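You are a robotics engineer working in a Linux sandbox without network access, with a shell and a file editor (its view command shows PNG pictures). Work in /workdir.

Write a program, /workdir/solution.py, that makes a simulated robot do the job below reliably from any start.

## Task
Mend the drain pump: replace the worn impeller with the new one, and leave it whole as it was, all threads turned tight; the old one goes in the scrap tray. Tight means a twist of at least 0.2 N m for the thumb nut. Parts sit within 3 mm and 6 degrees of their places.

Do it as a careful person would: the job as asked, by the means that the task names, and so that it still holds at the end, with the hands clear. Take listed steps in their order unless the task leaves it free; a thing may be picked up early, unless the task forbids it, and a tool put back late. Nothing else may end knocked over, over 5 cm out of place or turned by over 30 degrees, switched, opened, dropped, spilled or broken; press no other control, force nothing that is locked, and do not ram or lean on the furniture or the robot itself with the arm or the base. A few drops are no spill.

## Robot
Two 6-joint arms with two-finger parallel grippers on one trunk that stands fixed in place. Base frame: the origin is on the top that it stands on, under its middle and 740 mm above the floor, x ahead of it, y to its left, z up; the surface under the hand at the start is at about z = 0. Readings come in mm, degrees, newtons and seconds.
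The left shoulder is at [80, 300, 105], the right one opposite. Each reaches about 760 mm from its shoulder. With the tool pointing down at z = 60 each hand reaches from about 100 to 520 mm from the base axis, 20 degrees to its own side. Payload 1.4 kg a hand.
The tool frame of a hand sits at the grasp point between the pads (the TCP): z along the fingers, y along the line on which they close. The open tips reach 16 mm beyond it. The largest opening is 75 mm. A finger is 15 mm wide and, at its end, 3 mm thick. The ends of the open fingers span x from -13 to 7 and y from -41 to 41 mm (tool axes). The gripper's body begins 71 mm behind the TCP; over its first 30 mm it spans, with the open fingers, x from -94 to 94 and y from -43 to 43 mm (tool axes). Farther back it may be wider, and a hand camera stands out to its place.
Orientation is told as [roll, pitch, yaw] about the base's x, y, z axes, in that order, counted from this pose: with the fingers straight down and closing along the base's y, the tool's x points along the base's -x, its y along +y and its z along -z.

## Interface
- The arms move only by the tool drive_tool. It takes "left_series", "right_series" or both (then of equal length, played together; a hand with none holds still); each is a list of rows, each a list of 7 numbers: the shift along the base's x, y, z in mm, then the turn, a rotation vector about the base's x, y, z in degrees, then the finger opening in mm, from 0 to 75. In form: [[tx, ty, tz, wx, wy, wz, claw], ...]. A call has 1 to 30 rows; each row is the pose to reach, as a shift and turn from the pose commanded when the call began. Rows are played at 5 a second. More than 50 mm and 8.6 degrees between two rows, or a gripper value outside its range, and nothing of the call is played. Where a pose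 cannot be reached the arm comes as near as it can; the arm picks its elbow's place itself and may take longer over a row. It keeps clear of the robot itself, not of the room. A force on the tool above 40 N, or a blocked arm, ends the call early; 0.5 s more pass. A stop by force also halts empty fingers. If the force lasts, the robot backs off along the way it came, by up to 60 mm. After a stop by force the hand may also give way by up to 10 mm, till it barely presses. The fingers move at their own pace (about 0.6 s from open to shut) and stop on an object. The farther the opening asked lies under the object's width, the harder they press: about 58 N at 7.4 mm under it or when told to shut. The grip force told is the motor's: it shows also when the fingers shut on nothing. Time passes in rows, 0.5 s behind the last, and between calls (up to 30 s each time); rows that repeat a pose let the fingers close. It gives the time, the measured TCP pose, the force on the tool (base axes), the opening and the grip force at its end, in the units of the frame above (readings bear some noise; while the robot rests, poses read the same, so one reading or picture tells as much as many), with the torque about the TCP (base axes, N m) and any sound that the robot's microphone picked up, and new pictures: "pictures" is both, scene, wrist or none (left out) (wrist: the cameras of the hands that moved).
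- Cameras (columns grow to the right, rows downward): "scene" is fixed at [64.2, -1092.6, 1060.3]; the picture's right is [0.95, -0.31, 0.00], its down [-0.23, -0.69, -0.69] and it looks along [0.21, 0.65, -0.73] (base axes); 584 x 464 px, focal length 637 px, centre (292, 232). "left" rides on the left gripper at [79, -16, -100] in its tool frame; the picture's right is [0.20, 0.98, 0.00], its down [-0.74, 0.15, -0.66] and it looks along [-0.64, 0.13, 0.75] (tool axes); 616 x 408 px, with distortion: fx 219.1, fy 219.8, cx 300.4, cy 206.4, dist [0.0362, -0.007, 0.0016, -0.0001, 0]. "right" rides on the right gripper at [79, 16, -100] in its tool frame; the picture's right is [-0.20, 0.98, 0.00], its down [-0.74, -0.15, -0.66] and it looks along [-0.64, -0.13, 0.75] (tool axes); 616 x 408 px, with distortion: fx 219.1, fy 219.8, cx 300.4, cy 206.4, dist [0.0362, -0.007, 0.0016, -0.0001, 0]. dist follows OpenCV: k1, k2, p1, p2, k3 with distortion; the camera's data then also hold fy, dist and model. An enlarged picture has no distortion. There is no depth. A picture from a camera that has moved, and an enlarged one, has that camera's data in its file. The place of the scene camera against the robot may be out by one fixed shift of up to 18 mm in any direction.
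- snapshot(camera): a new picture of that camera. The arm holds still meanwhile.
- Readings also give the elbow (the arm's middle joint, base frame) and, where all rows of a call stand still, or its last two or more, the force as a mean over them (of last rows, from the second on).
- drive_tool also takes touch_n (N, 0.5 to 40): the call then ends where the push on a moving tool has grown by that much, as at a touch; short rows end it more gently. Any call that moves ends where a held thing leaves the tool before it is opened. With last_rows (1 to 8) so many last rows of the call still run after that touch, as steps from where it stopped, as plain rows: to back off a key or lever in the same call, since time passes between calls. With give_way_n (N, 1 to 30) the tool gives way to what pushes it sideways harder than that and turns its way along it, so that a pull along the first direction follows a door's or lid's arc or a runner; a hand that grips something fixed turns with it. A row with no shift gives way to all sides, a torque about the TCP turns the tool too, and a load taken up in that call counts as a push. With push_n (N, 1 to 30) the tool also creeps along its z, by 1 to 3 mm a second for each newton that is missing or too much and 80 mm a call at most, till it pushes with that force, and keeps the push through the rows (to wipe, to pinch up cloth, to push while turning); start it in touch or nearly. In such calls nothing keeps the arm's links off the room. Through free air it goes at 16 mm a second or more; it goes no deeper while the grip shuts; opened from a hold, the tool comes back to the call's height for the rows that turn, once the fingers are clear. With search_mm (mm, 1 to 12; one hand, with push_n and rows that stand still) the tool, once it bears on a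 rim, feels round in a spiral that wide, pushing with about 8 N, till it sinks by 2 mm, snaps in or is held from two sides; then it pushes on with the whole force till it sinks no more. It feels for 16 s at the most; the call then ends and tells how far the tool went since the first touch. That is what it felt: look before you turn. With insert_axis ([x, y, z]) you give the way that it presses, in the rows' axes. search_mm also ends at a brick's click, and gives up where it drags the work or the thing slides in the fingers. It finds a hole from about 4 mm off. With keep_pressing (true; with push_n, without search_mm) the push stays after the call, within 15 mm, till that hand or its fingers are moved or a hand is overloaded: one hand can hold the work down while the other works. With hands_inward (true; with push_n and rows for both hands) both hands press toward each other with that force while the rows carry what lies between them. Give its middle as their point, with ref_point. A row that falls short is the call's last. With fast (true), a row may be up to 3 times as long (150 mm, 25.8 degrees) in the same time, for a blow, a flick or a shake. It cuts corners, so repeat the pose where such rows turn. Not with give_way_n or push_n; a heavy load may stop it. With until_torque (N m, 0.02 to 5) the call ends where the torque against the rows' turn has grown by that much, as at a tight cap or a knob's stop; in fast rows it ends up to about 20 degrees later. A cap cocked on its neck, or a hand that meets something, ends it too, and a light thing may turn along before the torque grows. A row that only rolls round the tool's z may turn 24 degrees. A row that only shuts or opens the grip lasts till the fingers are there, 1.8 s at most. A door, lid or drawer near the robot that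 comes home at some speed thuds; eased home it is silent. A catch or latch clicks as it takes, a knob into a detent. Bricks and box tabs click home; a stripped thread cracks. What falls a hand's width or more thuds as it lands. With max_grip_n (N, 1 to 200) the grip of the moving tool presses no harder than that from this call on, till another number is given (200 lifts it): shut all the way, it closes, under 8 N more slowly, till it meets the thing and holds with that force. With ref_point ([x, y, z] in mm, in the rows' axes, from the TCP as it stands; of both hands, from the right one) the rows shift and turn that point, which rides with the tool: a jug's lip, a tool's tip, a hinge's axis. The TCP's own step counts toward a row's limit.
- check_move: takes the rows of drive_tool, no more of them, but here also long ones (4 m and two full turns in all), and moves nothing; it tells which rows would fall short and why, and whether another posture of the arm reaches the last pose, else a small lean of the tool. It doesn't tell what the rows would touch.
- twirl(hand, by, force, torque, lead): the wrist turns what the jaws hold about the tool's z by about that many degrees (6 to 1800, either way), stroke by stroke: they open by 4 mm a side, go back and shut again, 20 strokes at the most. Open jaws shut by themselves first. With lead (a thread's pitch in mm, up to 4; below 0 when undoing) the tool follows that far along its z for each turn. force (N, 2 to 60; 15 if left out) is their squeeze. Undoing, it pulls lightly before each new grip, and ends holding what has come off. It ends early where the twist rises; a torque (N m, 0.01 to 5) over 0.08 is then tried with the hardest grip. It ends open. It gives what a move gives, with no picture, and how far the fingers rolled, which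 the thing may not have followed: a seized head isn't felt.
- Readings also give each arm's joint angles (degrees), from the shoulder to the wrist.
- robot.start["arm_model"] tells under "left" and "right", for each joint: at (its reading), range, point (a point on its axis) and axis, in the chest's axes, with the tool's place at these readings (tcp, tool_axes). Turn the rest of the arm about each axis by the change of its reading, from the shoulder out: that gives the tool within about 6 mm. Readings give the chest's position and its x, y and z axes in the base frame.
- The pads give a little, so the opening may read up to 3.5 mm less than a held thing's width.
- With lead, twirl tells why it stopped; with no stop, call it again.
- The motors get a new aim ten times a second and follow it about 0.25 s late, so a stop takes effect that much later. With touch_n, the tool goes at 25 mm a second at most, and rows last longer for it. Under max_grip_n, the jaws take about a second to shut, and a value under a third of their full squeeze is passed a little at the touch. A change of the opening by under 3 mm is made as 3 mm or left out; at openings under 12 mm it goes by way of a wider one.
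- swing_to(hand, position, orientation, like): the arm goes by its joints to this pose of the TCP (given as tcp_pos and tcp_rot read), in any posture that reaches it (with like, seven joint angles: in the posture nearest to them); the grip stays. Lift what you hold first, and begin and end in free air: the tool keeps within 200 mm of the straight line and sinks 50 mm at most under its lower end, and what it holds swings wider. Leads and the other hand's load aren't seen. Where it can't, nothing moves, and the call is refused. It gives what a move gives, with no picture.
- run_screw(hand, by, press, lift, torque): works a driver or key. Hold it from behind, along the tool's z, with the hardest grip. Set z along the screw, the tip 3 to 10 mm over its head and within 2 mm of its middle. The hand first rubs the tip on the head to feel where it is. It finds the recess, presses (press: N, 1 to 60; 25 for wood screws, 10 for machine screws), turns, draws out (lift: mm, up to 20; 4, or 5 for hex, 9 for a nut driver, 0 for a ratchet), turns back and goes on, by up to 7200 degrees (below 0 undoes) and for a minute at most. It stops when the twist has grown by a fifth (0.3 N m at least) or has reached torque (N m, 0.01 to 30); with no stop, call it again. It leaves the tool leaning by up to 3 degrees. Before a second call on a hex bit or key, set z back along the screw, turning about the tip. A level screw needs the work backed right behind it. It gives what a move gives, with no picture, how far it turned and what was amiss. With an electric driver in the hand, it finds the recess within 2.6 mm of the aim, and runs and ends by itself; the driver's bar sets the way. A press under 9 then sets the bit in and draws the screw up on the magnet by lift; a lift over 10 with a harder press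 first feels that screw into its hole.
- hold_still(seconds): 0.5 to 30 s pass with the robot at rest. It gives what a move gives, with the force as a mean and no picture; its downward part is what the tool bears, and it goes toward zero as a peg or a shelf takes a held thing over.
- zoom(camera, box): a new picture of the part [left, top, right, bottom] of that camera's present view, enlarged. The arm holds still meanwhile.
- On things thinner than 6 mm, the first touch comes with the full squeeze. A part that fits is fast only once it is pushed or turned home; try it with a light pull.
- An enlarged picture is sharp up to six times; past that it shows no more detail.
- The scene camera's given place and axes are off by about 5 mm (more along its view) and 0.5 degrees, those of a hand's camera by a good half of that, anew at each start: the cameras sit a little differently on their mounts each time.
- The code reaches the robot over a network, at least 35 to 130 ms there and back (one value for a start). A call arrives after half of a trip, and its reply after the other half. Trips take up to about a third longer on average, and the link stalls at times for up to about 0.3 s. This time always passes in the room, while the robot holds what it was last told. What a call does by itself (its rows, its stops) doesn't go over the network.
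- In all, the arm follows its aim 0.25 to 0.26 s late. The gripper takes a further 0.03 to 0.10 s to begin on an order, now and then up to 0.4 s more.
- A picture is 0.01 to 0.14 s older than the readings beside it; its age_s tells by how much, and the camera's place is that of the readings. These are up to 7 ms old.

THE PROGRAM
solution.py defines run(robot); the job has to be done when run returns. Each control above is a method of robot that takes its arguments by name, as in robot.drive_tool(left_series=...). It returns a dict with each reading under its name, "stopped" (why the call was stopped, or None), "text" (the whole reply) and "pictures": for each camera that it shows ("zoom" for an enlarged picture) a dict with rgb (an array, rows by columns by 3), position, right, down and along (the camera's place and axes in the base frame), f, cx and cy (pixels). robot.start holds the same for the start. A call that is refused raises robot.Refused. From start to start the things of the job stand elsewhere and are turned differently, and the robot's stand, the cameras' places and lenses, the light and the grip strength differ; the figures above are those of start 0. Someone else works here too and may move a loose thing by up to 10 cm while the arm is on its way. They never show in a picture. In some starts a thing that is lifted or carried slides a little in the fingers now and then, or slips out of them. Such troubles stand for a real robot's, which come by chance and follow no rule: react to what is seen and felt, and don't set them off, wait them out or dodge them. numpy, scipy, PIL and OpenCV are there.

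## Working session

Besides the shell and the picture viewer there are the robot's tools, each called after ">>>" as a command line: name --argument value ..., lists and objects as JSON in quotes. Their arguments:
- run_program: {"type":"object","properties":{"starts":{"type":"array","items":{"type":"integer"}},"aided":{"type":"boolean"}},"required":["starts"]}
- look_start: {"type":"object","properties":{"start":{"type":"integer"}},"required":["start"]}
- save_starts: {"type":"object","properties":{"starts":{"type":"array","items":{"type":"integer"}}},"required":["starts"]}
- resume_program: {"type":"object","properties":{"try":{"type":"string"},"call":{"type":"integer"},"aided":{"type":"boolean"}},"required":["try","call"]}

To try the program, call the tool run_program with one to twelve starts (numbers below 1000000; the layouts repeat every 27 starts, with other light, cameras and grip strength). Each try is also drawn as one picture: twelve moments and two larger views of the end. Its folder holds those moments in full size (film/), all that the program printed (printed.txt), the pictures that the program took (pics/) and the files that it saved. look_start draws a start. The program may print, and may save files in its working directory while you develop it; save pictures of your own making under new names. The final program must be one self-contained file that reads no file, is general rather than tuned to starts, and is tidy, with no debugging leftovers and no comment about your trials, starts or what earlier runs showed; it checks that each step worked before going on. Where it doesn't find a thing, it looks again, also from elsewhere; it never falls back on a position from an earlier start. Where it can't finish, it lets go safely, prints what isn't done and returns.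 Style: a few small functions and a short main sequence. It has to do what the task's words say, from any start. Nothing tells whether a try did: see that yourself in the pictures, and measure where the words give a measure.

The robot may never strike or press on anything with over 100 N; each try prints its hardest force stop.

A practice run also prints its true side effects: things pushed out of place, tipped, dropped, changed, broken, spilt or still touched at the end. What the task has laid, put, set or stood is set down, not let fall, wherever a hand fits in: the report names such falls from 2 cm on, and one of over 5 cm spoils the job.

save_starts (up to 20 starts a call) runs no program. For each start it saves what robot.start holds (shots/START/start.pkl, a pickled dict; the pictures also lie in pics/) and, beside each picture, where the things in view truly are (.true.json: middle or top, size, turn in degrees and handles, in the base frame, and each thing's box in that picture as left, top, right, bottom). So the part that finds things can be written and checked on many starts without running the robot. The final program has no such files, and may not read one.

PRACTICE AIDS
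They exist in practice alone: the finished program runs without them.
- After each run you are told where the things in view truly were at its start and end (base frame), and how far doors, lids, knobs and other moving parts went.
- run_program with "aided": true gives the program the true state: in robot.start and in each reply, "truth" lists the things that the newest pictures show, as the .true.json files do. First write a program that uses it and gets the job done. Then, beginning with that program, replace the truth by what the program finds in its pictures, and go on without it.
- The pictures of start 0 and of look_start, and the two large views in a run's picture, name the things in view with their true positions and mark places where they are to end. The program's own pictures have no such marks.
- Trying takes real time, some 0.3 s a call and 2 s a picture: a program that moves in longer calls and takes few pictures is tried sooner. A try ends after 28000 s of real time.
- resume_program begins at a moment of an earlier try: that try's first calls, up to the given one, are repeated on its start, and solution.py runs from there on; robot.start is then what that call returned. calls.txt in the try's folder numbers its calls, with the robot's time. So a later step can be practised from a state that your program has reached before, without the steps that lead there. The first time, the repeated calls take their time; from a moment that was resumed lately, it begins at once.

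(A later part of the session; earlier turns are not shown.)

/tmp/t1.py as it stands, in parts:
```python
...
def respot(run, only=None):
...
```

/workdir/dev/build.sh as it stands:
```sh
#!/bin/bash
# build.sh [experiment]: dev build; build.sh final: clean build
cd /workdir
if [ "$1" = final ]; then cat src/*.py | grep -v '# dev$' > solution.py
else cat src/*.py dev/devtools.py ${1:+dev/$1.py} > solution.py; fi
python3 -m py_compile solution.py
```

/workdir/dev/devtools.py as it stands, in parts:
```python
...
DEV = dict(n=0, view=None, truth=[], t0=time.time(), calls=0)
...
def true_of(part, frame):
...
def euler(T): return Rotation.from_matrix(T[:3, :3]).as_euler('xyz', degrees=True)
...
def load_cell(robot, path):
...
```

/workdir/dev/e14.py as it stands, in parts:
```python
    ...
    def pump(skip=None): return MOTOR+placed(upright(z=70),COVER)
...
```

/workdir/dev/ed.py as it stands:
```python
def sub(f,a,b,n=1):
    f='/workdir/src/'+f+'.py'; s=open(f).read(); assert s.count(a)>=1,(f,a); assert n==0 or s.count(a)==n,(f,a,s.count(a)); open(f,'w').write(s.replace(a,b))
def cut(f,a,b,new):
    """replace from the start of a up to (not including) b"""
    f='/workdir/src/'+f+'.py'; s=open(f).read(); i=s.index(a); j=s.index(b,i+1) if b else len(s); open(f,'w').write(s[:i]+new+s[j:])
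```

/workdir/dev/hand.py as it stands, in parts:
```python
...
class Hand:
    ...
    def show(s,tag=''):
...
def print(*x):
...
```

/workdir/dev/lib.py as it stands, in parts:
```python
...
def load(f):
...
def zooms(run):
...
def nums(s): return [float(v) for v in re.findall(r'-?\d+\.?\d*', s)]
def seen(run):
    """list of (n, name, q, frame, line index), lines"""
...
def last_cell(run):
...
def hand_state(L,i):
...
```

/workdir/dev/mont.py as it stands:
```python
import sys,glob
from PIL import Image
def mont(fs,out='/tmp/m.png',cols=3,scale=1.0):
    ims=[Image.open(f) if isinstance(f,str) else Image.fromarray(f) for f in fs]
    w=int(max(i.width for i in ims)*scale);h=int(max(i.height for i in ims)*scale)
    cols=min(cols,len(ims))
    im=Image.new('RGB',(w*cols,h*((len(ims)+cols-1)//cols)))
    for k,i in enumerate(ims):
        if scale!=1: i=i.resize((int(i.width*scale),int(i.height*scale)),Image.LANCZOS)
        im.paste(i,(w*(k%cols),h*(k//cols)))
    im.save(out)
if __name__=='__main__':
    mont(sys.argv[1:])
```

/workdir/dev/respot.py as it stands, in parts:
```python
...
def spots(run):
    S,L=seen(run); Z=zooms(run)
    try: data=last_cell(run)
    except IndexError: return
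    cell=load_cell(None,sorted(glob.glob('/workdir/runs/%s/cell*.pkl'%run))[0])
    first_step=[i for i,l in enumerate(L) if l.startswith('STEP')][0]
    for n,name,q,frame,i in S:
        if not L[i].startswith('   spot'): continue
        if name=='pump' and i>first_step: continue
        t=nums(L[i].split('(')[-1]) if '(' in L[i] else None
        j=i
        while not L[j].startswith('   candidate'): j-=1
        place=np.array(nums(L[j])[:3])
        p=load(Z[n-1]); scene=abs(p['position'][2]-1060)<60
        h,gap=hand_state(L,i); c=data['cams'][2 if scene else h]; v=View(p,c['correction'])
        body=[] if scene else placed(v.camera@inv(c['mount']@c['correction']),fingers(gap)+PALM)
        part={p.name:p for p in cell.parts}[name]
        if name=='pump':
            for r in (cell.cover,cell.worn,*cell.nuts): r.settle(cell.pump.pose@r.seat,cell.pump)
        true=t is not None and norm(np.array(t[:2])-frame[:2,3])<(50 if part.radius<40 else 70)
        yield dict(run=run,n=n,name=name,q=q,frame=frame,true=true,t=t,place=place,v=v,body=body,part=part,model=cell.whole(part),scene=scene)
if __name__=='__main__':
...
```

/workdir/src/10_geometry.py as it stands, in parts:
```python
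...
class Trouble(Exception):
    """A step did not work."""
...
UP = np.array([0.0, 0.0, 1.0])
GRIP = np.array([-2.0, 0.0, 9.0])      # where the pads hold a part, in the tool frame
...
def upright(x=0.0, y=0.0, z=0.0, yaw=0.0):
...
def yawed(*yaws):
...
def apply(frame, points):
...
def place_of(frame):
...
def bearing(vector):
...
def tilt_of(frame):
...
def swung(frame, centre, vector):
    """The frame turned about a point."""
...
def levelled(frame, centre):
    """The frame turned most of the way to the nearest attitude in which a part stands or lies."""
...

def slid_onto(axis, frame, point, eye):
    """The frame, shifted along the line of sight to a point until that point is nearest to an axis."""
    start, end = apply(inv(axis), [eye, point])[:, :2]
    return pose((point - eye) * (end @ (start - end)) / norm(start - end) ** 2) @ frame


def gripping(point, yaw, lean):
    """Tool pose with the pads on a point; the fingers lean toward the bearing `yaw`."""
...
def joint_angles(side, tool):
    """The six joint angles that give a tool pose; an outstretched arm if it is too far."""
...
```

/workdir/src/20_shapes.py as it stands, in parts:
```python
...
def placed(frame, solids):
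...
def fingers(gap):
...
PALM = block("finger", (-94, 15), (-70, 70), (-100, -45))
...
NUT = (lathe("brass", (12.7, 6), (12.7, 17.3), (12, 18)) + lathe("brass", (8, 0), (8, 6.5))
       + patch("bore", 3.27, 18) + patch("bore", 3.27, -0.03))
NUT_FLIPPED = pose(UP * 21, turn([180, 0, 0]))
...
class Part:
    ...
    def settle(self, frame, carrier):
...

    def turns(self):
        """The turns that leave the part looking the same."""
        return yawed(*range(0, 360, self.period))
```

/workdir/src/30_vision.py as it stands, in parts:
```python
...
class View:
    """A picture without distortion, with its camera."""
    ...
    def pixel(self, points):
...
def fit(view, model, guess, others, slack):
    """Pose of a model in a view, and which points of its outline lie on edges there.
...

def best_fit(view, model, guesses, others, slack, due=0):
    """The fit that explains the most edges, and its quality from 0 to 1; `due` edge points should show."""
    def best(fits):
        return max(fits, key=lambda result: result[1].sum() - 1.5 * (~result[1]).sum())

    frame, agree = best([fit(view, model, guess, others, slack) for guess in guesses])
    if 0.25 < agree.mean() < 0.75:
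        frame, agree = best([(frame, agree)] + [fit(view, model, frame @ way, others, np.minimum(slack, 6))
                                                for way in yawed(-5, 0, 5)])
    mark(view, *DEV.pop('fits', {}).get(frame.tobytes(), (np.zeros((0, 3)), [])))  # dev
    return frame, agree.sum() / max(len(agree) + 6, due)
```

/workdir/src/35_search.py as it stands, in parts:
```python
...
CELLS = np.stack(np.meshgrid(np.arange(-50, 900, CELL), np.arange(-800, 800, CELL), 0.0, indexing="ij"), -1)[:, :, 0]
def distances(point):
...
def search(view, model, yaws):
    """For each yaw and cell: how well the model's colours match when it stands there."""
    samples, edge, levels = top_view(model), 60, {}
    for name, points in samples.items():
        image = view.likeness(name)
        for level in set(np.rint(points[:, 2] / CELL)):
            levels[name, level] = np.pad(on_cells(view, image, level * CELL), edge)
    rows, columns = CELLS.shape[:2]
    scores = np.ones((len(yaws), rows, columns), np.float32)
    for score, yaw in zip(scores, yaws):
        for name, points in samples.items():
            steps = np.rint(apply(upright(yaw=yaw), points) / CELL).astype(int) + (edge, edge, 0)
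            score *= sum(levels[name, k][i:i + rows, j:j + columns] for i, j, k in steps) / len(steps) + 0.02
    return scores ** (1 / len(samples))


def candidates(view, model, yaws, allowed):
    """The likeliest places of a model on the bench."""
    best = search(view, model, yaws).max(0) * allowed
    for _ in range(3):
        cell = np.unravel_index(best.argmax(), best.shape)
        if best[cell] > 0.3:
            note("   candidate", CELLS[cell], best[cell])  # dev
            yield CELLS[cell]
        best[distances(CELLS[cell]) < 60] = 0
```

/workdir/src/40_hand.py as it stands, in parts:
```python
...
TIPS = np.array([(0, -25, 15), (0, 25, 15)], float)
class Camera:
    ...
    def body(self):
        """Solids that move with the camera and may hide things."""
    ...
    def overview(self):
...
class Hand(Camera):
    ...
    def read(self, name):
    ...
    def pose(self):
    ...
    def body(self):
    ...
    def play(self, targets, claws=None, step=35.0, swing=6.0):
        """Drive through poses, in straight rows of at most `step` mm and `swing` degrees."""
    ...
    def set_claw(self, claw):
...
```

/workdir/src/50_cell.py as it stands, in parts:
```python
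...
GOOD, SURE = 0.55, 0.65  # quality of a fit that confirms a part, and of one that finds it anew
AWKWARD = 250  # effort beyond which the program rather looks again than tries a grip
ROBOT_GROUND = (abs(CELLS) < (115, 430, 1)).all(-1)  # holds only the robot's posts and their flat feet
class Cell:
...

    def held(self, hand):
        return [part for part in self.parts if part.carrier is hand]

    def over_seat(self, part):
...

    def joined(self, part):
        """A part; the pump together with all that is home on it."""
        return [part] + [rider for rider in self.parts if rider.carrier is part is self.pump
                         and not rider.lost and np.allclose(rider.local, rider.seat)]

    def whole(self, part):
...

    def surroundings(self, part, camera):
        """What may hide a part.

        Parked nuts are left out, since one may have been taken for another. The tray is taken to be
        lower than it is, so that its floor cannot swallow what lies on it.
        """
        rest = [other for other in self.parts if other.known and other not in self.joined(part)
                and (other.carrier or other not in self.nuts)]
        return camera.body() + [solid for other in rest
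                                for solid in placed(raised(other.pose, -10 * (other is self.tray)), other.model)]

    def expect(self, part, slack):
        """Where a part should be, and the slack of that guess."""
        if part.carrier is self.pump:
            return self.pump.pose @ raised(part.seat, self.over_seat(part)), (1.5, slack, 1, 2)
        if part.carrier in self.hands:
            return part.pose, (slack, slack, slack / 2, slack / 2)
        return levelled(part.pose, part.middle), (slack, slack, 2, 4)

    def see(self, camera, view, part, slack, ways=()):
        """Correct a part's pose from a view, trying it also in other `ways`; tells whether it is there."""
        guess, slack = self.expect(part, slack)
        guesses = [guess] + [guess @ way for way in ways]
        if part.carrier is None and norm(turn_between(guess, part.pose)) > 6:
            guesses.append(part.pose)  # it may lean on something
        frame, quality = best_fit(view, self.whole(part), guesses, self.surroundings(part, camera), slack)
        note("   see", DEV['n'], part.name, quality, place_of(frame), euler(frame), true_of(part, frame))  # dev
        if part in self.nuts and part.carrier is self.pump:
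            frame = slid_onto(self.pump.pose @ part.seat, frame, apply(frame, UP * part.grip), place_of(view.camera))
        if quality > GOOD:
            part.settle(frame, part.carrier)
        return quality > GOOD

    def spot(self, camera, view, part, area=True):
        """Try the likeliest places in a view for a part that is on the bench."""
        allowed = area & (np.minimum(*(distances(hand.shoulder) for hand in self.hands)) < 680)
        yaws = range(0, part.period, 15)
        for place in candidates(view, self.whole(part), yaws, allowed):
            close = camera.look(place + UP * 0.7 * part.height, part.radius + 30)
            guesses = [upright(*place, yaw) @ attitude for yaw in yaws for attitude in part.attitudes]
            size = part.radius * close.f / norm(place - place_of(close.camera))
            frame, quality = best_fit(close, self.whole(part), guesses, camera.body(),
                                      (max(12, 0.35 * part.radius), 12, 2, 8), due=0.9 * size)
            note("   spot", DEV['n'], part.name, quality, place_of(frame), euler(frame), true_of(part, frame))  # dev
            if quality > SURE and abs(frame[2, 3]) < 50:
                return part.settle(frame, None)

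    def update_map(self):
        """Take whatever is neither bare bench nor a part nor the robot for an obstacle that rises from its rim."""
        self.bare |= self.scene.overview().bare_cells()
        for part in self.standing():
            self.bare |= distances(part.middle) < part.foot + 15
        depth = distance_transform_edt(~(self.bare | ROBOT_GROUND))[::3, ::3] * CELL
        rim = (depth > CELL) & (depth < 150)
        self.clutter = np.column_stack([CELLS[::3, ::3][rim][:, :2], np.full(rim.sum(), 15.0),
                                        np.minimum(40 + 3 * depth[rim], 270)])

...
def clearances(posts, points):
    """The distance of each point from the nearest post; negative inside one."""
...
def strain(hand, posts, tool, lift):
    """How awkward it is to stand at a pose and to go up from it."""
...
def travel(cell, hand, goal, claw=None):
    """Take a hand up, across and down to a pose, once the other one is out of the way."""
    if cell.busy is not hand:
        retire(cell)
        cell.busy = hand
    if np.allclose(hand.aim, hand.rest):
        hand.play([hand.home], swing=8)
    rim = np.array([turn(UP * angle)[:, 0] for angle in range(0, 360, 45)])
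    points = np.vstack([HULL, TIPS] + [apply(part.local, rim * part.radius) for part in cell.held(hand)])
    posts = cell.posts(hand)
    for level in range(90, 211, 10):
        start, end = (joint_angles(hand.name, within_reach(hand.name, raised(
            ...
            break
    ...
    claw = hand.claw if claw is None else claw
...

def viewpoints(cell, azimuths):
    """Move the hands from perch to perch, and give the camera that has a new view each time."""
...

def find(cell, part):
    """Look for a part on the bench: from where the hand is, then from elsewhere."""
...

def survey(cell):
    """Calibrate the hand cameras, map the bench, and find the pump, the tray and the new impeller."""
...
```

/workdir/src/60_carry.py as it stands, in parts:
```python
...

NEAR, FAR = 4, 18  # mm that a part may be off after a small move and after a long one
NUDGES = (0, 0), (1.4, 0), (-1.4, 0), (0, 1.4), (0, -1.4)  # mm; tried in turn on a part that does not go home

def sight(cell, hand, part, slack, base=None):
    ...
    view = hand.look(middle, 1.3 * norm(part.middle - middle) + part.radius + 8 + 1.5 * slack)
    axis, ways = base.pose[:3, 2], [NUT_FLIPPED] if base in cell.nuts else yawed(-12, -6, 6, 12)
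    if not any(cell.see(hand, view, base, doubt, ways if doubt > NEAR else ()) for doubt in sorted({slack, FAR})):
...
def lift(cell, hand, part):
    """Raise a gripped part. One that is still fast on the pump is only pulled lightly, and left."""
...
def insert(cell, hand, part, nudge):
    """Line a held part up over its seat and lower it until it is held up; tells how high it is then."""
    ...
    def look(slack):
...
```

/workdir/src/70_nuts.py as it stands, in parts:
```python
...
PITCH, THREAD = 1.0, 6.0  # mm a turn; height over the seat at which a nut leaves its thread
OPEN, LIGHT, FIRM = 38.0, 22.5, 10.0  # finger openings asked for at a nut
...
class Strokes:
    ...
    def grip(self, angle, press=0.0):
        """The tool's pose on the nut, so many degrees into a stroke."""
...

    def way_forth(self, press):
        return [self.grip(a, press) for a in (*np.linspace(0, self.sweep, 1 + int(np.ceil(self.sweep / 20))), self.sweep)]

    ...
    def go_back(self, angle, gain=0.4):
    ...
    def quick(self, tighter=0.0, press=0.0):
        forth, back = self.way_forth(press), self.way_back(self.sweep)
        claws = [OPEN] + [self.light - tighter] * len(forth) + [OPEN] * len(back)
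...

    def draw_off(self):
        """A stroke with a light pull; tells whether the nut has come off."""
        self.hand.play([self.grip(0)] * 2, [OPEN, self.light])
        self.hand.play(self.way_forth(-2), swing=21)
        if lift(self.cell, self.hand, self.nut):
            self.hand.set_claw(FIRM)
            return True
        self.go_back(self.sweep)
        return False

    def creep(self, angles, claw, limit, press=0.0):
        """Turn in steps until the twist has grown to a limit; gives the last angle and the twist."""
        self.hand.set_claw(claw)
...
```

View /tmp/m.png

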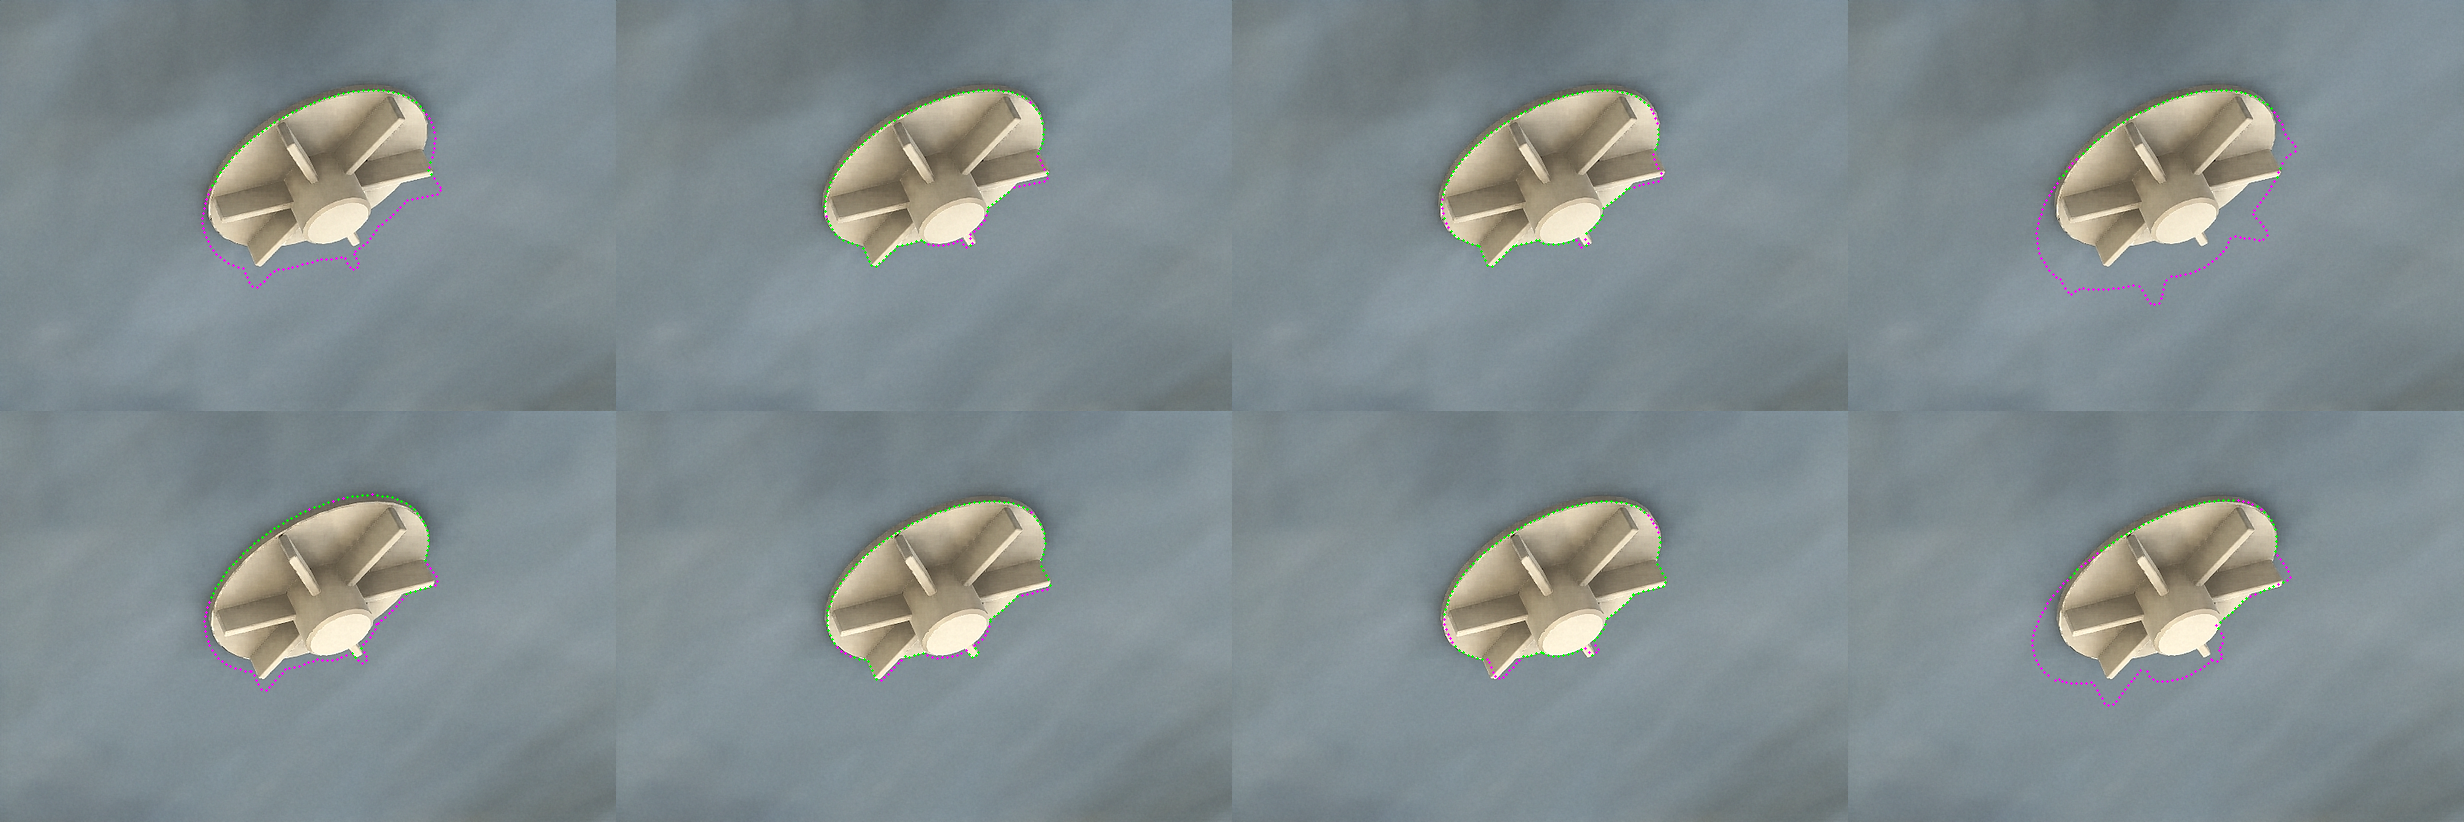

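```bash
cd /workdir && cat > /tmp/t9.py <<'EOF'
exec(open('/workdir/dev/lib.py').read())
def note(*x): pass
def mark(*x): pass
R=[]
for run in sys.argv[1:]:
    S,L=seen(run); Z=zooms(run)
    try: data=last_cell(run)
    except IndexError: continue
    for k,(n,name,q,frame,i) in enumerate(S):
        if name!='thumb nut' or not L[i].startswith('   see') or '(' not in L[i]: continue
        t=nums(L[i].split('(')[-1])
        if t[2]>14 or norm(np.array(t[:2])-frame[:2,3])>35 or q<.5: continue
        if min(t[4],180-t[4])>5: continue
        h,gap=hand_state(L,i)
        if gap<30: continue
        c=data['cams'][h]; v=View(load(Z[n-1]),c['correction']); body=placed(v.camera@inv(c['mount']@c['correction']),fingers(gap)+PALM)
        right=frame if (tilt_of(frame)<90)==(t[4]<90) else frame@inv(NUT_FLIPPED)
        g=levelled(right,apply(right,UP*12.6)); g=pose(np.random.default_rng(n).normal(0,2,3))@g
        out=[]
        for tilt in (2,4,6):
            sc=[]
            for gg in (g,g@NUT_FLIPPED):
                f,a=fit(v,NUT,gg,body,(8,8,tilt,4)); sc.append(a.sum()-1.5*(~a).sum())
            out.append((sc[0]-sc[1])/len(a))
        R.append([t[4]>90]+out)
        if min(out)<.1: print(run,n,t[4],np.round(out,2).tolist(),flush=True)
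R=np.array(R,float)
for fl in (0,1):
    r=R[R[:,0]==fl][:,1:]; print('flipped' if fl else 'upright',len(r),'wrong',(r<0).sum(0),'mean',r.mean(0).round(2).tolist())
EOF
(python3 /tmp/t9.py $(cd runs; ls -d 041_*) > /tmp/a.txt 2>&1 &) ; python3 /tmp/t9.py $(cd runs; ls -d 042_*) > /tmp/b.txt 2>&1; sleep 10; cat /tmp/a.txt /tmp/b.txt
```

```text
041_start140 204 180.0 [0.0, 0.0, 0.05]
041_start140 209 180.0 [0.27, 0.03, 0.05]
041_start147 222 0.0 [0.19, 0.05, 0.01]
upright 145 wrong [0 0 0] mean [0.66, 0.68, 0.68]
flipped 11 wrong [0 0 0] mean [0.63, 0.63, 0.59]
042_start168 142 0.0 [0.1, -0.03, 0.01]
042_start173 203 180.0 [-0.02, 0.35, 0.4]
042_start173 248 180.0 [0.09, 0.17, 0.15]
042_start173 249 180.0 [0.07, 0.03, -0.03]
042_start173 250 180.0 [0.42, 0.26, -0.13]
042_start173 263 0.0 [0.05, -0.03, -0.03]
042_start79 36 0.0 [0.09, 0.39, 0.63]
042_start79 230 0.0 [-0.02, 0.04, 0.44]
upright 161 wrong [1 2 1] mean [0.65, 0.69, 0.69]
flipped 13 wrong [1 0 2] mean [0.66, 0.69, 0.63]
```

```bash
cd /workdir && cat > /tmp/t10.py <<'EOF'
exec(open('/workdir/dev/lib.py').read())
def note(*x): pass
ims=[]
for run,n0 in (('042_start168',142),('042_start173',263),('042_start173',250),('042_start79',230),('041_start140',204),('041_start147',222)):
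    S,L=seen(run); Z=zooms(run); data=last_cell(run)
    n,name,q,frame,i=[s for s in S if s[0]==n0 and s[1]=='thumb nut'][0]
    t=nums(L[i].split('(')[-1]); h,gap=hand_state(L,i); c=data['cams'][h]
    right=frame if (tilt_of(frame)<90)==(t[4]<90) else frame@inv(NUT_FLIPPED)
    g=levelled(right,apply(right,UP*12.6)); g=pose(np.random.default_rng(n).normal(0,2,3))@g
    for gg in (g,g@NUT_FLIPPED):
        v=View(load(Z[n-1]),c['correction']); body=placed(v.camera@inv(c['mount']@c['correction']),fingers(gap)+PALM)
        f,a=fit(v,NUT,gg,body,(8,8,4,4)); mark(v,*DEV['fits'][f.tobytes()]); u=v.pixel(apply(f,UP*9)).astype(int)
        print(run,n,t[4],a.sum(),len(a),place_of(f),euler(f))
        ims.append(cv2.resize(cv2.getRectSubPix(v.im,(240,200),(float(u[0]),float(u[1]))),None,fx=2,fy=2))
mont(ims,cols=4)
EOF
python3 /tmp/t10.py
```

```text
042_start168 142 0.0 111 127 [249.   19.7   3.5] [  2.5   3.1 -10.6]
042_start168 142 0.0 114 129 [249.5  18.1  28.2] [-176.5    1.   -10.1]
042_start173 263 0.0 118 128 [ 365.4 -514.3    6.2] [ -2.    2.2 165.3]
042_start173 263 0.0 121 130 [ 364.1 -514.4   29.6] [-179.9    3.9  165.7]
042_start173 250 180.0 97 133 [ 186.6 -384.9   15. ] [179.9  -1.2  91.2]
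042_start173 250 180.0 83 133 [ 186.7 -384.8   -7.7] [ 0.1 -0.1 90.9]
042_start79 230 0.0 70 89 [ 381.1 -481.4    4.7] [  1.6   0.9 179.2]
042_start79 230 0.0 69 90 [ 381.  -481.    27.6] [-178.7    0.6  179. ]
041_start140 204 180.0 87 91 [100.3 -59.4  23.9] [179.4   0.5  -0.6]
041_start140 204 180.0 87 91 [100.1 -59.5   0.4] [ 0.9  0.3 -0.5]
041_start147 222 0.0 120 127 [411.5 202.1  -3.7] [-0.5  3.1 80.1]
041_start147 222 0.0 118 128 [411.4 203.2  19.1] [178.    1.6  80. ]
```

View /tmp/m.png

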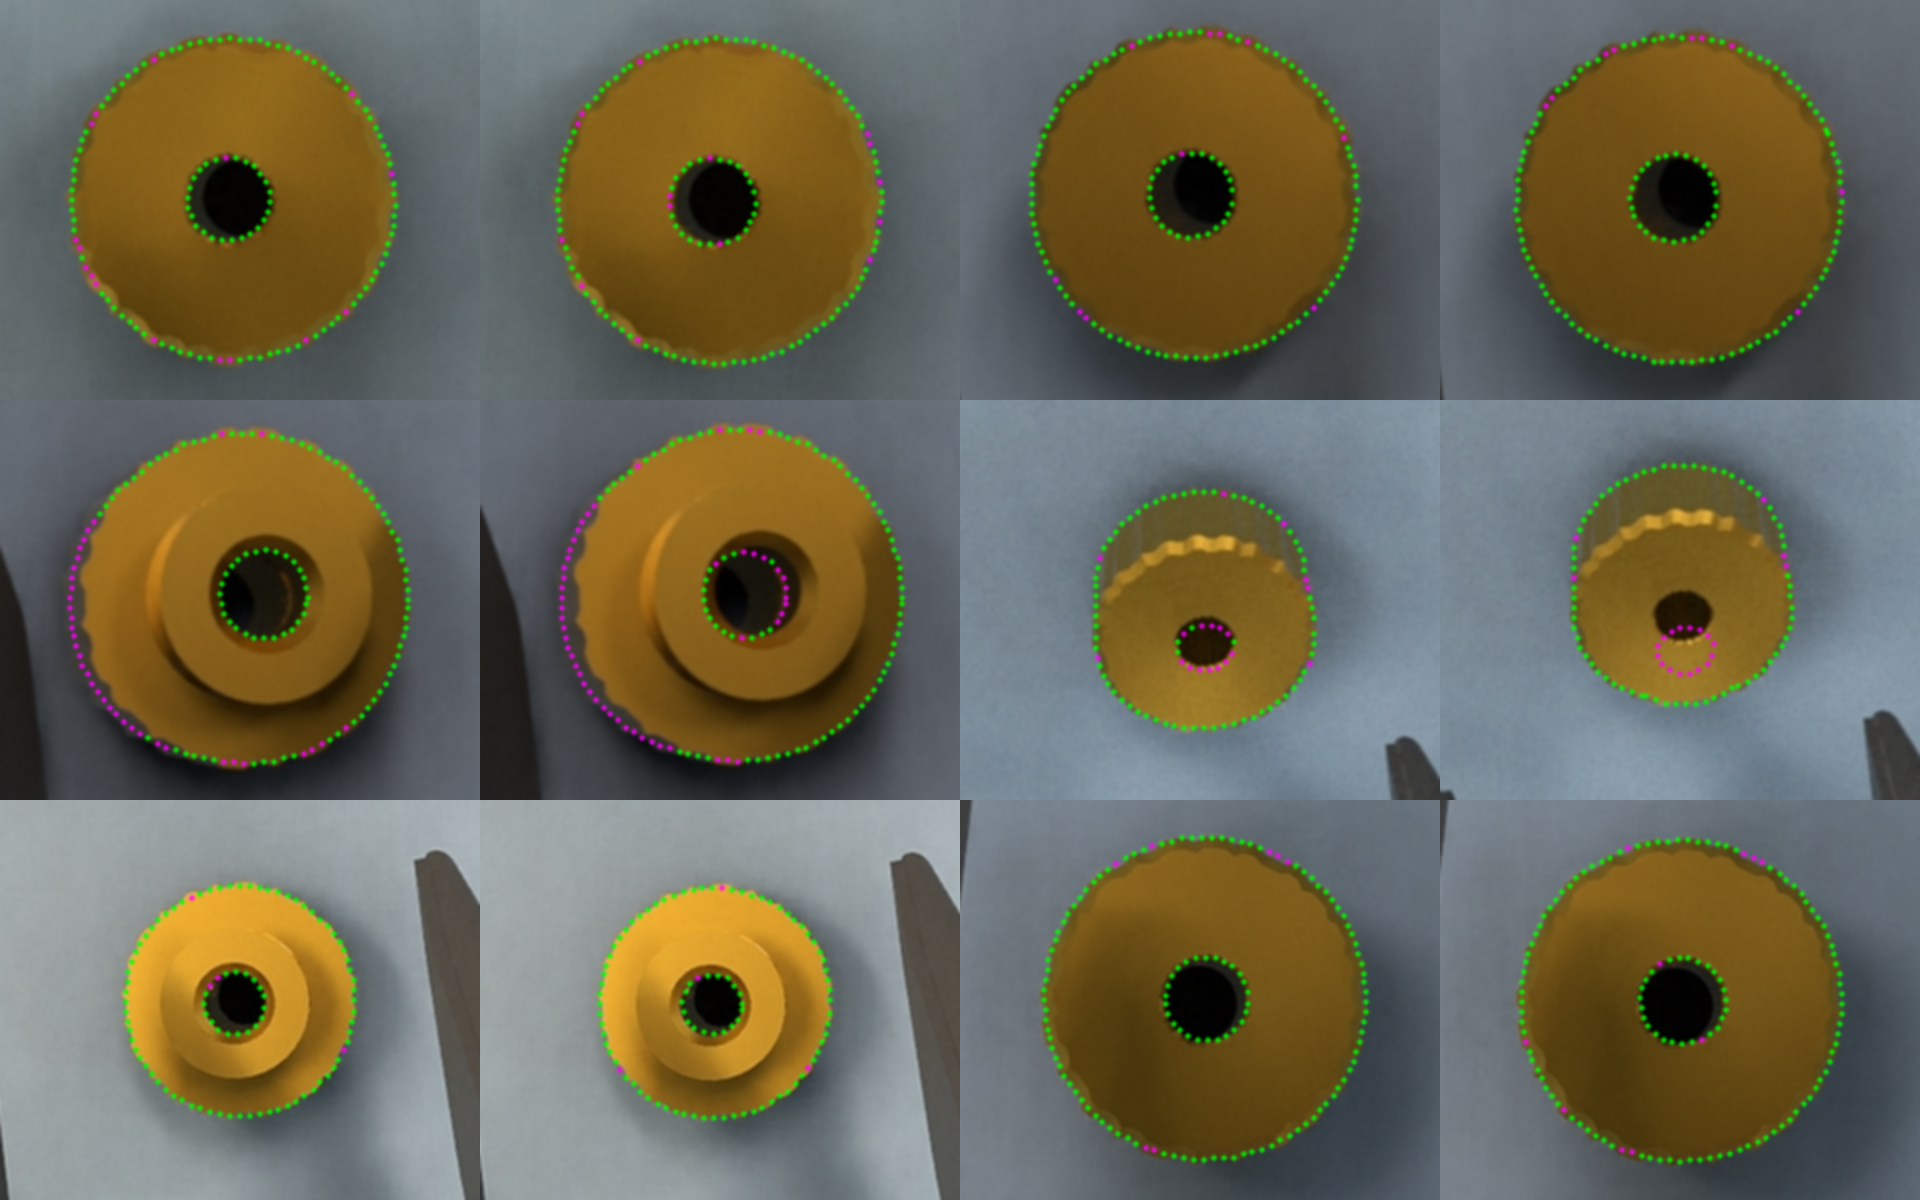

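```bash
cd /workdir && cp -r src /tmp/src_042 && python3 - <<'EOF'
import sys; sys.path.insert(0,'dev')
from ed import *
# geometry
sub('10_geometry','''def slid_onto(''','''def grounded(frame, height, eye):
    """The frame of a part seen on the bench, swung about the eye until the part stands on it."""
    middle = apply(frame, UP * height / 2)
    axis = np.cross(UP, middle - eye)
    return swung(frame, eye, np.degrees(middle[2] - height / 2) * axis / (axis @ axis + 1e4))


def slid_onto(''')
# vision
cut('30_vision','def best_fit(','    if 0.25 <','''def best_fit(view, model, guesses, others, slack, due=0, favour=0.0):
    """The fit that explains the most edges, and its quality from 0 to 1.

    At least `due` edge points should show. The first guess is kept unless another is better by `favour`.
    """
    def best(fits, bonus=0.0):
        scores = [agree.sum() - 1.5 * (~agree).sum() for _, agree in fits]
        scores[0] += bonus * len(fits[0][1])
        return fits[np.argmax(scores)]

    frame, agree = best([fit(view, model, guess, others, slack) for guess in guesses], favour)
''')
cut('35_search','def candidates(',None,'''def peaks(scores):
    """The best few places on a map of scores."""
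    scores = scores.copy()
    for _ in range(3):
        cell = np.unravel_index(scores.argmax(), scores.shape)
        if scores[cell] > 0.3:
            note("   candidate", CELLS[cell], scores[cell])  # dev
            yield CELLS[cell]
        scores[distances(CELLS[cell]) < 60] = 0


def recognise(camera, part, model, place):
    """Fit a model, in all its attitudes, to an enlarged picture of a place; the pose and the quality."""
    view = camera.look(place + UP * 0.7 * part.height, part.radius + 30)
    eye, slack, fits = place_of(view.camera), (max(12, 0.35 * part.radius), 12, 5, 8), []
    for sight_line in np.outer((1, 1.1, 0.9), place - eye):  # a tilted camera misjudges how far off the bench is
        guesses = [upright(*(eye + sight_line), yaw) @ attitude
                   for yaw in range(0, part.period, 15) for attitude in part.attitudes]
        due = 0.9 * part.radius * view.f / norm(sight_line)
        fits.append(best_fit(view, model, guesses, camera.body(), slack, due))
        if not 0.25 < fits[0][1] < 0.75:
            break
    frame, quality = max(fits, key=lambda result: result[1])
    note("   spot", DEV['n'], part.name, quality, place_of(frame), euler(frame), true_of(part, frame))  # dev
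    return grounded(frame, part.height, eye), quality * (abs(frame[2, 3]) < 60)


''')
sub('35_search','''    """For each yaw and cell: how well the model's colours match when it stands there."""''','''    """For each cell: how well the model's colours match when it stands there, at the best of the yaws."""''')
sub('35_search','return scores ** (1 / len(samples))','return scores.max(0) ** (1 / len(samples))')
# cell
sub('50_cell','''AWKWARD = 250''','''NEAR, FAR = 4, 18  # mm that a part may be off after a small move and after a long one
AWKWARD = 250''')
sub('60_carry','''NEAR, FAR = 4, 18  # mm that a part may be off after a small move and after a long one
''','')
sub('50_cell','''    def held(self, hand):
        return [part for part in self.parts if part.carrier is hand]
''','''    def carried_by(self, carrier):
        return [part for part in self.parts if part.carrier is carrier]
''')
for f in ('50_cell','80_main'): sub(f,'cell.held(','cell.carried_by(',0)
cut('50_cell','    def joined(','    def surroundings(','''    def joined(self, part):
        """All that is home on a part and so counts as a piece of it."""
        return [rider for rider in self.carried_by(part) if part is self.pump and np.allclose(rider.local, rider.seat)]

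''')
sub('50_cell','''        rest = [other for other in self.parts if other.known and other not in self.joined(part)
                and (other.carrier or other not in self.nuts)]''','''        rest = [other for other in self.parts if other not in (part, *self.joined(part))
                and (other.carrier is self.pump or other.known and (other.carrier or other not in self.nuts))]''')
sub('50_cell','(slack, slack, 2, 4)','(slack, slack, 6 if slack > NEAR else 2, 4)')
sub('50_cell','''        frame, quality = best_fit(view, self.whole(part), guesses, self.surroundings(part, camera), slack)''',
'''        frame, quality = best_fit(view, part.assembly(self.joined(part)), guesses, self.surroundings(part, camera),
                                  slack, favour=0.15 * (part in self.nuts))  # from above, both ends look alike''')
cut('50_cell','    def spot(','    def update_map(','''    def spot(self, camera, view, part, area=True):
        """Try the likeliest places in a view for a part that is on the bench; gives a map of the near misses."""
        model, hints = part.assembly(self.carried_by(part)), np.zeros(CELLS.shape[:2])
        allowed = area & (np.minimum(*(distances(hand.shoulder) for hand in self.hands)) < 680)
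        for place in peaks(search(view, model, range(0, part.period, 15)) * allowed):
            frame, quality = recognise(camera, part, model, place)
            if quality > SURE:
                part.settle(frame, None)
                break
            hints[distances(place) < 1] = quality
        return hints

''')
sub('20_shapes','''    def turns(self):''','''    def assembly(self, riders):
        return self.model + [solid for rider in riders for solid in placed(rider.local, rider.model)]

    def turns(self):''')
cut('50_cell','def find(','def survey(','''def close_ups(cell, hints):
    """Take a hand over each place where a part seemed to be, and give its camera."""
    for place in peaks(hints):
        options = []
        for hand, height, lean in itertools.product(cell.hands, (100, 140, 180), (10, 25, 40)):
            posts, tool = cell.posts(hand), gripping(place + UP * height, bearing(place - hand.shoulder), lean)
            if clearances(posts, apply(tool, TIPS)).min() > 50:
                options.append((strain(hand, posts, tool, 0) + height / 10, hand, tool))
        cost, hand, tool = min(options, key=lambda option: option[0], default=(np.inf, None, None))
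        note(" close-up", place, cost)  # dev
        if cost < AWKWARD:
            travel(cell, hand, tool)
            yield hand


def find(cell, part):
    """Look for a part on the bench: from where the hand is, then from elsewhere, then from close by."""
    hints = np.zeros(CELLS.shape[:2])
    for camera in itertools.chain([cell.busy], viewpoints(cell, (20, 50)), close_ups(cell, hints)):
        np.maximum(hints, cell.spot(camera, camera.overview(), part), out=hints)
        cell.update_map()
        if not part.lost:
            return
    raise Trouble(f"the {part.name} is not to be found")


''')
sub('60_carry','yawed(-12, -6, 6, 12)','yawed(-24, -16, -8, 8, 16, 24)')
sub('70_nuts','''    def way_forth(self, press):
        return [self.grip(a, press) for a in (*np.linspace(0, self.sweep, 1 + int(np.ceil(self.sweep / 20))), self.sweep)]''',
'''    def way_forth(self, angle, press):
        return [self.grip(a, press) for a in (*np.linspace(0, angle, 1 + int(np.ceil(angle / 20))), angle)]''')
sub('70_nuts','self.way_forth(press), self','self.way_forth(self.sweep, press), self')
cut('70_nuts','    def draw_off(','    def creep(','''    def draw_off(self):
        """A stroke with a light pull, short if little thread is left; tells whether the nut has come off."""
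        angle = min(max(360 * (THREAD - self.height) / PITCH, 60), self.sweep)
        self.hand.play([self.grip(0)] * 2, [OPEN, self.light])
        self.hand.play(self.way_forth(angle, -2), swing=21)
        if lift(self.cell, self.hand, self.nut):
            self.hand.set_claw(FIRM)
            return True
        self.go_back(angle)
        return False

''')
EOF
grep -n 'whole\|\.held(\|candidates' src/*.py dev/devtools.py; sed -n '/STEP park thumb nut/,$p' runs/042_start172/log.txt | grep -E 'STEP|TROUBLE|stroke|lift' | cut -c1-190 | sed -n 1,90p
```

```text
src/30_vision.py:92:    """The shift of the whole model, up to an extent along each axis, that meets the most edges."""
STEP park thumb nut call 35 90
 strokes [60, 'left', 10, -47, 53]
  stroke -0.31 [-0.7 -1.8  1.5] 0.08 [(302, 135, 51, 21, 0)] (282, 187, 99, 21, 0) 111
  stroke -0.32 [-0.7 -0.1 -2.5] 0.05 [(302, 135, 51, 21, 0)] (282, 187, 99, 21, 0) 115
  stroke -0.29 [-0.2 -0.4  0.3] 0.07 [(302, 135, 51, 21, 0)] (282, 187, 99, 21, 0) 118
  stroke -0.1 [ 1.  -0.6  0.4] 0.06 [(302, 135, 51, 21, 0)] (282, 187, 99, 120, 0) 133
  stroke 0.18 [1.3 0.6 0.1] 0.06 [(302, 135, 51, 21, 0)] (282, 187, 100, -141, 0) 142
  stroke 0.46 [ 0.6 -0.1  0.8] 0.05 [(302, 135, 51, 21, 0)] (282, 187, 100, -42, 0) 150
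  stroke 0.79 [ 0.7  0.1 -0.3] 0.01 [(302, 135, 51, 21, 0)] (282, 187, 100, 58, 0) 160
  stroke 0.97 [-0.3 -0.6  0.2] 0.07 [(302, 135, 51, 21, 0)] (282, 187, 100, 157, 0) 169
  stroke 1.24 [0.  0.7 1.3] 0.09 [(302, 135, 51, 21, 0)] (282, 187, 101, -103, 0) 177
  stroke 1.57 [-0.5  0.4 -0.4] 0.07 [(302, 135, 51, 21, 0)] (282, 187, 101, -4, 0) 186
  stroke 1.77 [-0.1 -0.9  0. ] 0.05 [(302, 135, 51, 21, 0)] (282, 187, 101, 94, 0) 195
  stroke 2.13 [ 0.4 -0.4  0.3] 0.08 [(302, 135, 51, 21, 0)] (282, 187, 101, -167, 0) 203
  stroke 2.3 [-0.6  0.8  0.1] 0.04 [(302, 135, 51, 21, 0)] (282, 187, 102, -67, 0) 211
  stroke 2.64 [-0.3  0.5  0.1] 0.08 [(302, 135, 51, 21, 0)] (282, 187, 102, 32, 0) 218
  stroke 2.9 [0.9 0.1 0.3] 0.01 [(302, 135, 51, 21, 0)] (282, 187, 102, 131, 0) 226
  stroke 3.13 [-0.7 -0.5  1. ] 0.08 [(302, 135, 51, 21, 0)] (282, 187, 103, -130, 0) 234
  stroke 3.51 [-0.6 -0.6  0.5] 0.08 [(302, 135, 51, 21, 0)] (282, 187, 103, -30, 0) 242
  stroke 3.78 [-0.3  0.9  0.2] 0.05 [(302, 135, 51, 21, 0)] (282, 187, 103, 68, 0) 249
  stroke 3.88 [0.2 0.6 0.4] 0.03 [(302, 135, 51, 21, 0)] (281, 187, 103, 168, 0) 257
  stroke 4.33 [ 1.5 -0.4 -0.7] 0.04 [(302, 135, 51, 21, 0)] (281, 187, 104, -92, 0) 265
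  stroke 4.6 [-0.3 -0.   0.4] 0.07 [(302, 135, 51, 21, 0)] (281, 187, 104, 6, 0) 273
  lift 1.0
  stroke 4.92 [-0.8 -1.2  0. ] 0.02 [(302, 136, 51, 21, 0)] (282, 188, 104, 107, 0) 290
  lift 0.6
  stroke 5.02 [0.8 1.  0.1] 0.06 [(302, 136, 51, 21, 0)] (282, 188, 104, -153, 0) 308
  lift 0.8
  stroke 5.43 [0.3 0.2 0.7] 0.07 [(302, 136, 51, 21, 0)] (282, 188, 105, -52, 0) 326
  lift 6.5
STEP park thumb nut call 123 361
 strokes [33, 'left', 10, -165, 35]
  stroke 0.3 [-2.1  1.5  0.5] 0.02 [(302, 136, 51, 21, 0)] (267, 92, 99, 21, 0) 375
  stroke 0.39 [ 0.9  0.2 -0.1] 0.04 [(302, 136, 51, 21, 0)] (267, 92, 99, 21, 0) 377
  stroke 0.95 [-0.7 -0.3 -0.1] 0.08 [(302, 136, 51, 21, 0)] (266, 92, 100, -140, 0) 395
  stroke 1.42 [-1.1 -0.8 -0.1] 0.07 [(301, 136, 51, 21, 0)] (266, 93, 100, 60, 0) 409
  stroke 2.03 [-0.8  2.8 -0. ] 0.05 [(301, 136, 51, 21, 0)] (266, 93, 101, -103, 0) 421
  stroke 2.56 [-0.5  0.4  0.2] 0.04 [(301, 136, 51, 20, 0)] (265, 93, 101, 98, 0) 434
  stroke 3.13 [-2.4  1.1  0.5] 0.08 [(301, 136, 51, 20, 0)] (265, 93, 102, -62, 0) 445
  stroke 3.66 [-0.5 -0.3  0.6] 0.04 [(300, 137, 51, 20, 0)] (264, 94, 102, 135, 0) 456
  stroke 4.27 [ 0.9 -0.3 -0.1] 0.07 [(300, 137, 51, 20, 0)] (264, 94, 103, -23, 0) 467
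  stroke 4.84 [ 0.  -0.1  0.9] 0.04 [(300, 137, 51, 20, 0)] (264, 94, 103, 176, 0) 477
  lift 0.4
  stroke 5.34 [ 0.4  1.5 -0.2] 0.07 [(299, 137, 51, 19, 0)] (263, 94, 104, 13, 0) 497
  lift 0.2
  stroke 5.97 [-0.2  0.4  0.7] 0.06 [(299, 137, 51, 19, 0)] (263, 95, 105, -146, 0) 517
  lift 6.1
STEP park thumb nut call 182 555
 strokes [32, 'left', 10, -149, 51]
  stroke -0.38 [-4.7  0.9 -0.9] 0.07 [(299, 137, 51, 19, 0)] (354, 127, 99, 19, 0) 569
  stroke -0.36 [ 1.9 -1.1  3. ] 0.06 [(299, 137, 51, 19, 0)] (354, 127, 99, 19, 0) 573
  stroke -0.38 [-0.2  1.4 -1.3] 0.06 [(299, 137, 51, 19, 0)] (354, 127, 99, 19, 0) 577
  stroke -0.36 [-0.2  0.7  1.2] 0.03 [(299, 137, 51, 19, 0)] (354, 127, 99, 19, 0) 580
  stroke 0.09 [ 0.7 -0.6 -1. ] 0.06 [(299, 137, 51, 19, 0)] (354, 127, 99, -155, 0) 598
  stroke 0.67 [0.1 0.4 0.2] 0.04 [(299, 137, 51, 19, 0)] (354, 127, 100, 45, 0) 610
  stroke 1.32 [ 0.5 -0.1 -0.2] 0.06 [(299, 138, 51, 19, 0)] (354, 127, 101, -118, 0) 622
  stroke 1.84 [ 1.7 -0.2  0.9] 0.07 [(299, 138, 51, 20, 0)] (354, 128, 101, 83, 0) 634
  stroke 2.5 [-0.4  1.1  1.4] 0.07 [(299, 138, 51, 20, 0)] (354, 128, 102, -78, 0) 643
  stroke 3.01 [0.7 0.9 0.3] 0.09 [(299, 138, 51, 20, 0)] (354, 128, 102, 119, 0) 653
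  stroke 3.67 [0.2 0.6 0.8] 0.03 [(299, 138, 51, 20, 0)] (354, 129, 103, -40, 0) 663
  stroke 4.26 [-1.3 -0.   0. ] 0.05 [(299, 139, 51, 20, 0)] (354, 129, 103, 160, 0) 672
  stroke 4.79 [0.1 0.5 1. ] 0.04 [(299, 139, 51, 20, 0)] (354, 129, 104, -3, 0) 682
  lift 0.4
  stroke 5.4 [ 0.3  1.5 -0. ] 0.07 [(300, 140, 51, 21, 0)] (355, 131, 104, -162, 0) 697
  lift 9.0
TROUBLE the left arm stopped (stopped in row 5 (left hand): the held thing left the tool; the commanded pose is now the measured one)
STEP park thumb nut call 229 712
 strokes [32, 'left', 10, -149, 51]
  stroke 6.02 [-1.   0.8  1.1] 0.06 [(300, 140, 51, 21, 0)] (355, 131, 105, 36, 0) 726
  stroke 5.97 [-0.4  1.2  2.3] 0.05 [(300, 140, 51, 21, 0)] (355, 131, 105, 36, 0) 729
  stroke 6.04 [-1.6  0.4 -1. ] 0.06 [(300, 140, 51, 21, 0)] (355, 131, 105, 36, 0) 731
  stroke 5.97 [ 1.  -1.5  0.1] 0.04 [(300, 140, 51, 21, 0)] (355, 131, 105, 36, 0) 733
TROUBLE the left arm stopped (stopped in row 10 (left hand): the held thing left the tool; the commanded pose is now the measured one)
STEP park thumb nut call 249 749
 strokes [36, 'left', 10, -149, 21]
  stroke 6.09 [-3.7  1.7 -0.2] 0.04 [(296, 144, 51, 26, 0)] (352, 140, 105, 42, 0) 764
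  stroke 6.09 [ 1.1 -0.1  4. ] 0.04 [(296, 144, 51, 26, 0)] (352, 140, 105, 42, 0) 767
  stroke 6.1 [-0.1  0.3 -2.4] 0.06 [(296, 144, 51, 26, 0)] (352, 140, 105, 42, 0) 769
  stroke 6.14 [ 1.2 -0.1  0.8] 0.06 [(296, 144, 51, 26, 0)] (352, 140, 105, 42, 0) 772
  lift 3.4
STEP park cover call 285 818
TROUBLE the cover is not where it should be
TROUBLE the cover is not to be found
TROUBLE the pump is not to be found
TROUBLE the pump is not to be found
TROUBLE the pump is not to be found
TROUBLE the pump is not to be found
TROUBLE the pump is not to be found
TROUBLE the pump is not to be found
TROUBLE the pump is not to be found
```

```bash
cd /workdir
sed -i 's/cell.whole(part)/part.assembly(cell.joined(part))/' dev/respot.py dev/regress.py
dev/build.sh && python3 - <<'EOF'
exec(open('/workdir/dev/lib.py').read())
cell=load_cell(None,sorted(glob.glob('runs/042_start173/cell*.pkl'))[-1])
def travel(cell,hand,tool): print('travel',hand.name,apply(tool,GRIP),joint_angles(hand.name,tool))
h=np.zeros(CELLS.shape[:2])
for p,q in (((190,-380),.6),(cell.pump.middle[:2],.5),((600,0),.4)): h[distances(np.array(p,float))<4]=q
print(list(close_ups(cell,h)))
print(len(cell.surroundings(cell.pump,cell.scene)),[r.name for r in cell.joined(cell.pump)])
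EOF
```

```text
   candidate [ 190. -380.    0.] 0.6
 close-up [ 190. -380.    0.] 14.0
travel right [ 190. -380.  140.] [-31.6 -26.1 118.3  77.8  90.   -0. ]
   candidate [ 385. -285.    0.] 0.5
 close-up [ 385. -285.    0.] 18.0
travel right [ 385. -285.  180.] [ 2.6 -1.8 93.  63.8 90.   0. ]
   candidate [600.   0.   0.] 0.4
 close-up [600.   0.   0.] 2280.51
[<__main__.Hand object at 0x7fa7e1efa5d0>, <__main__.Hand object at 0x7fa7e1efa5d0>]
20 ['cover', 'new impeller', 'thumb nut', 'thumb nut', 'thumb nut']
```

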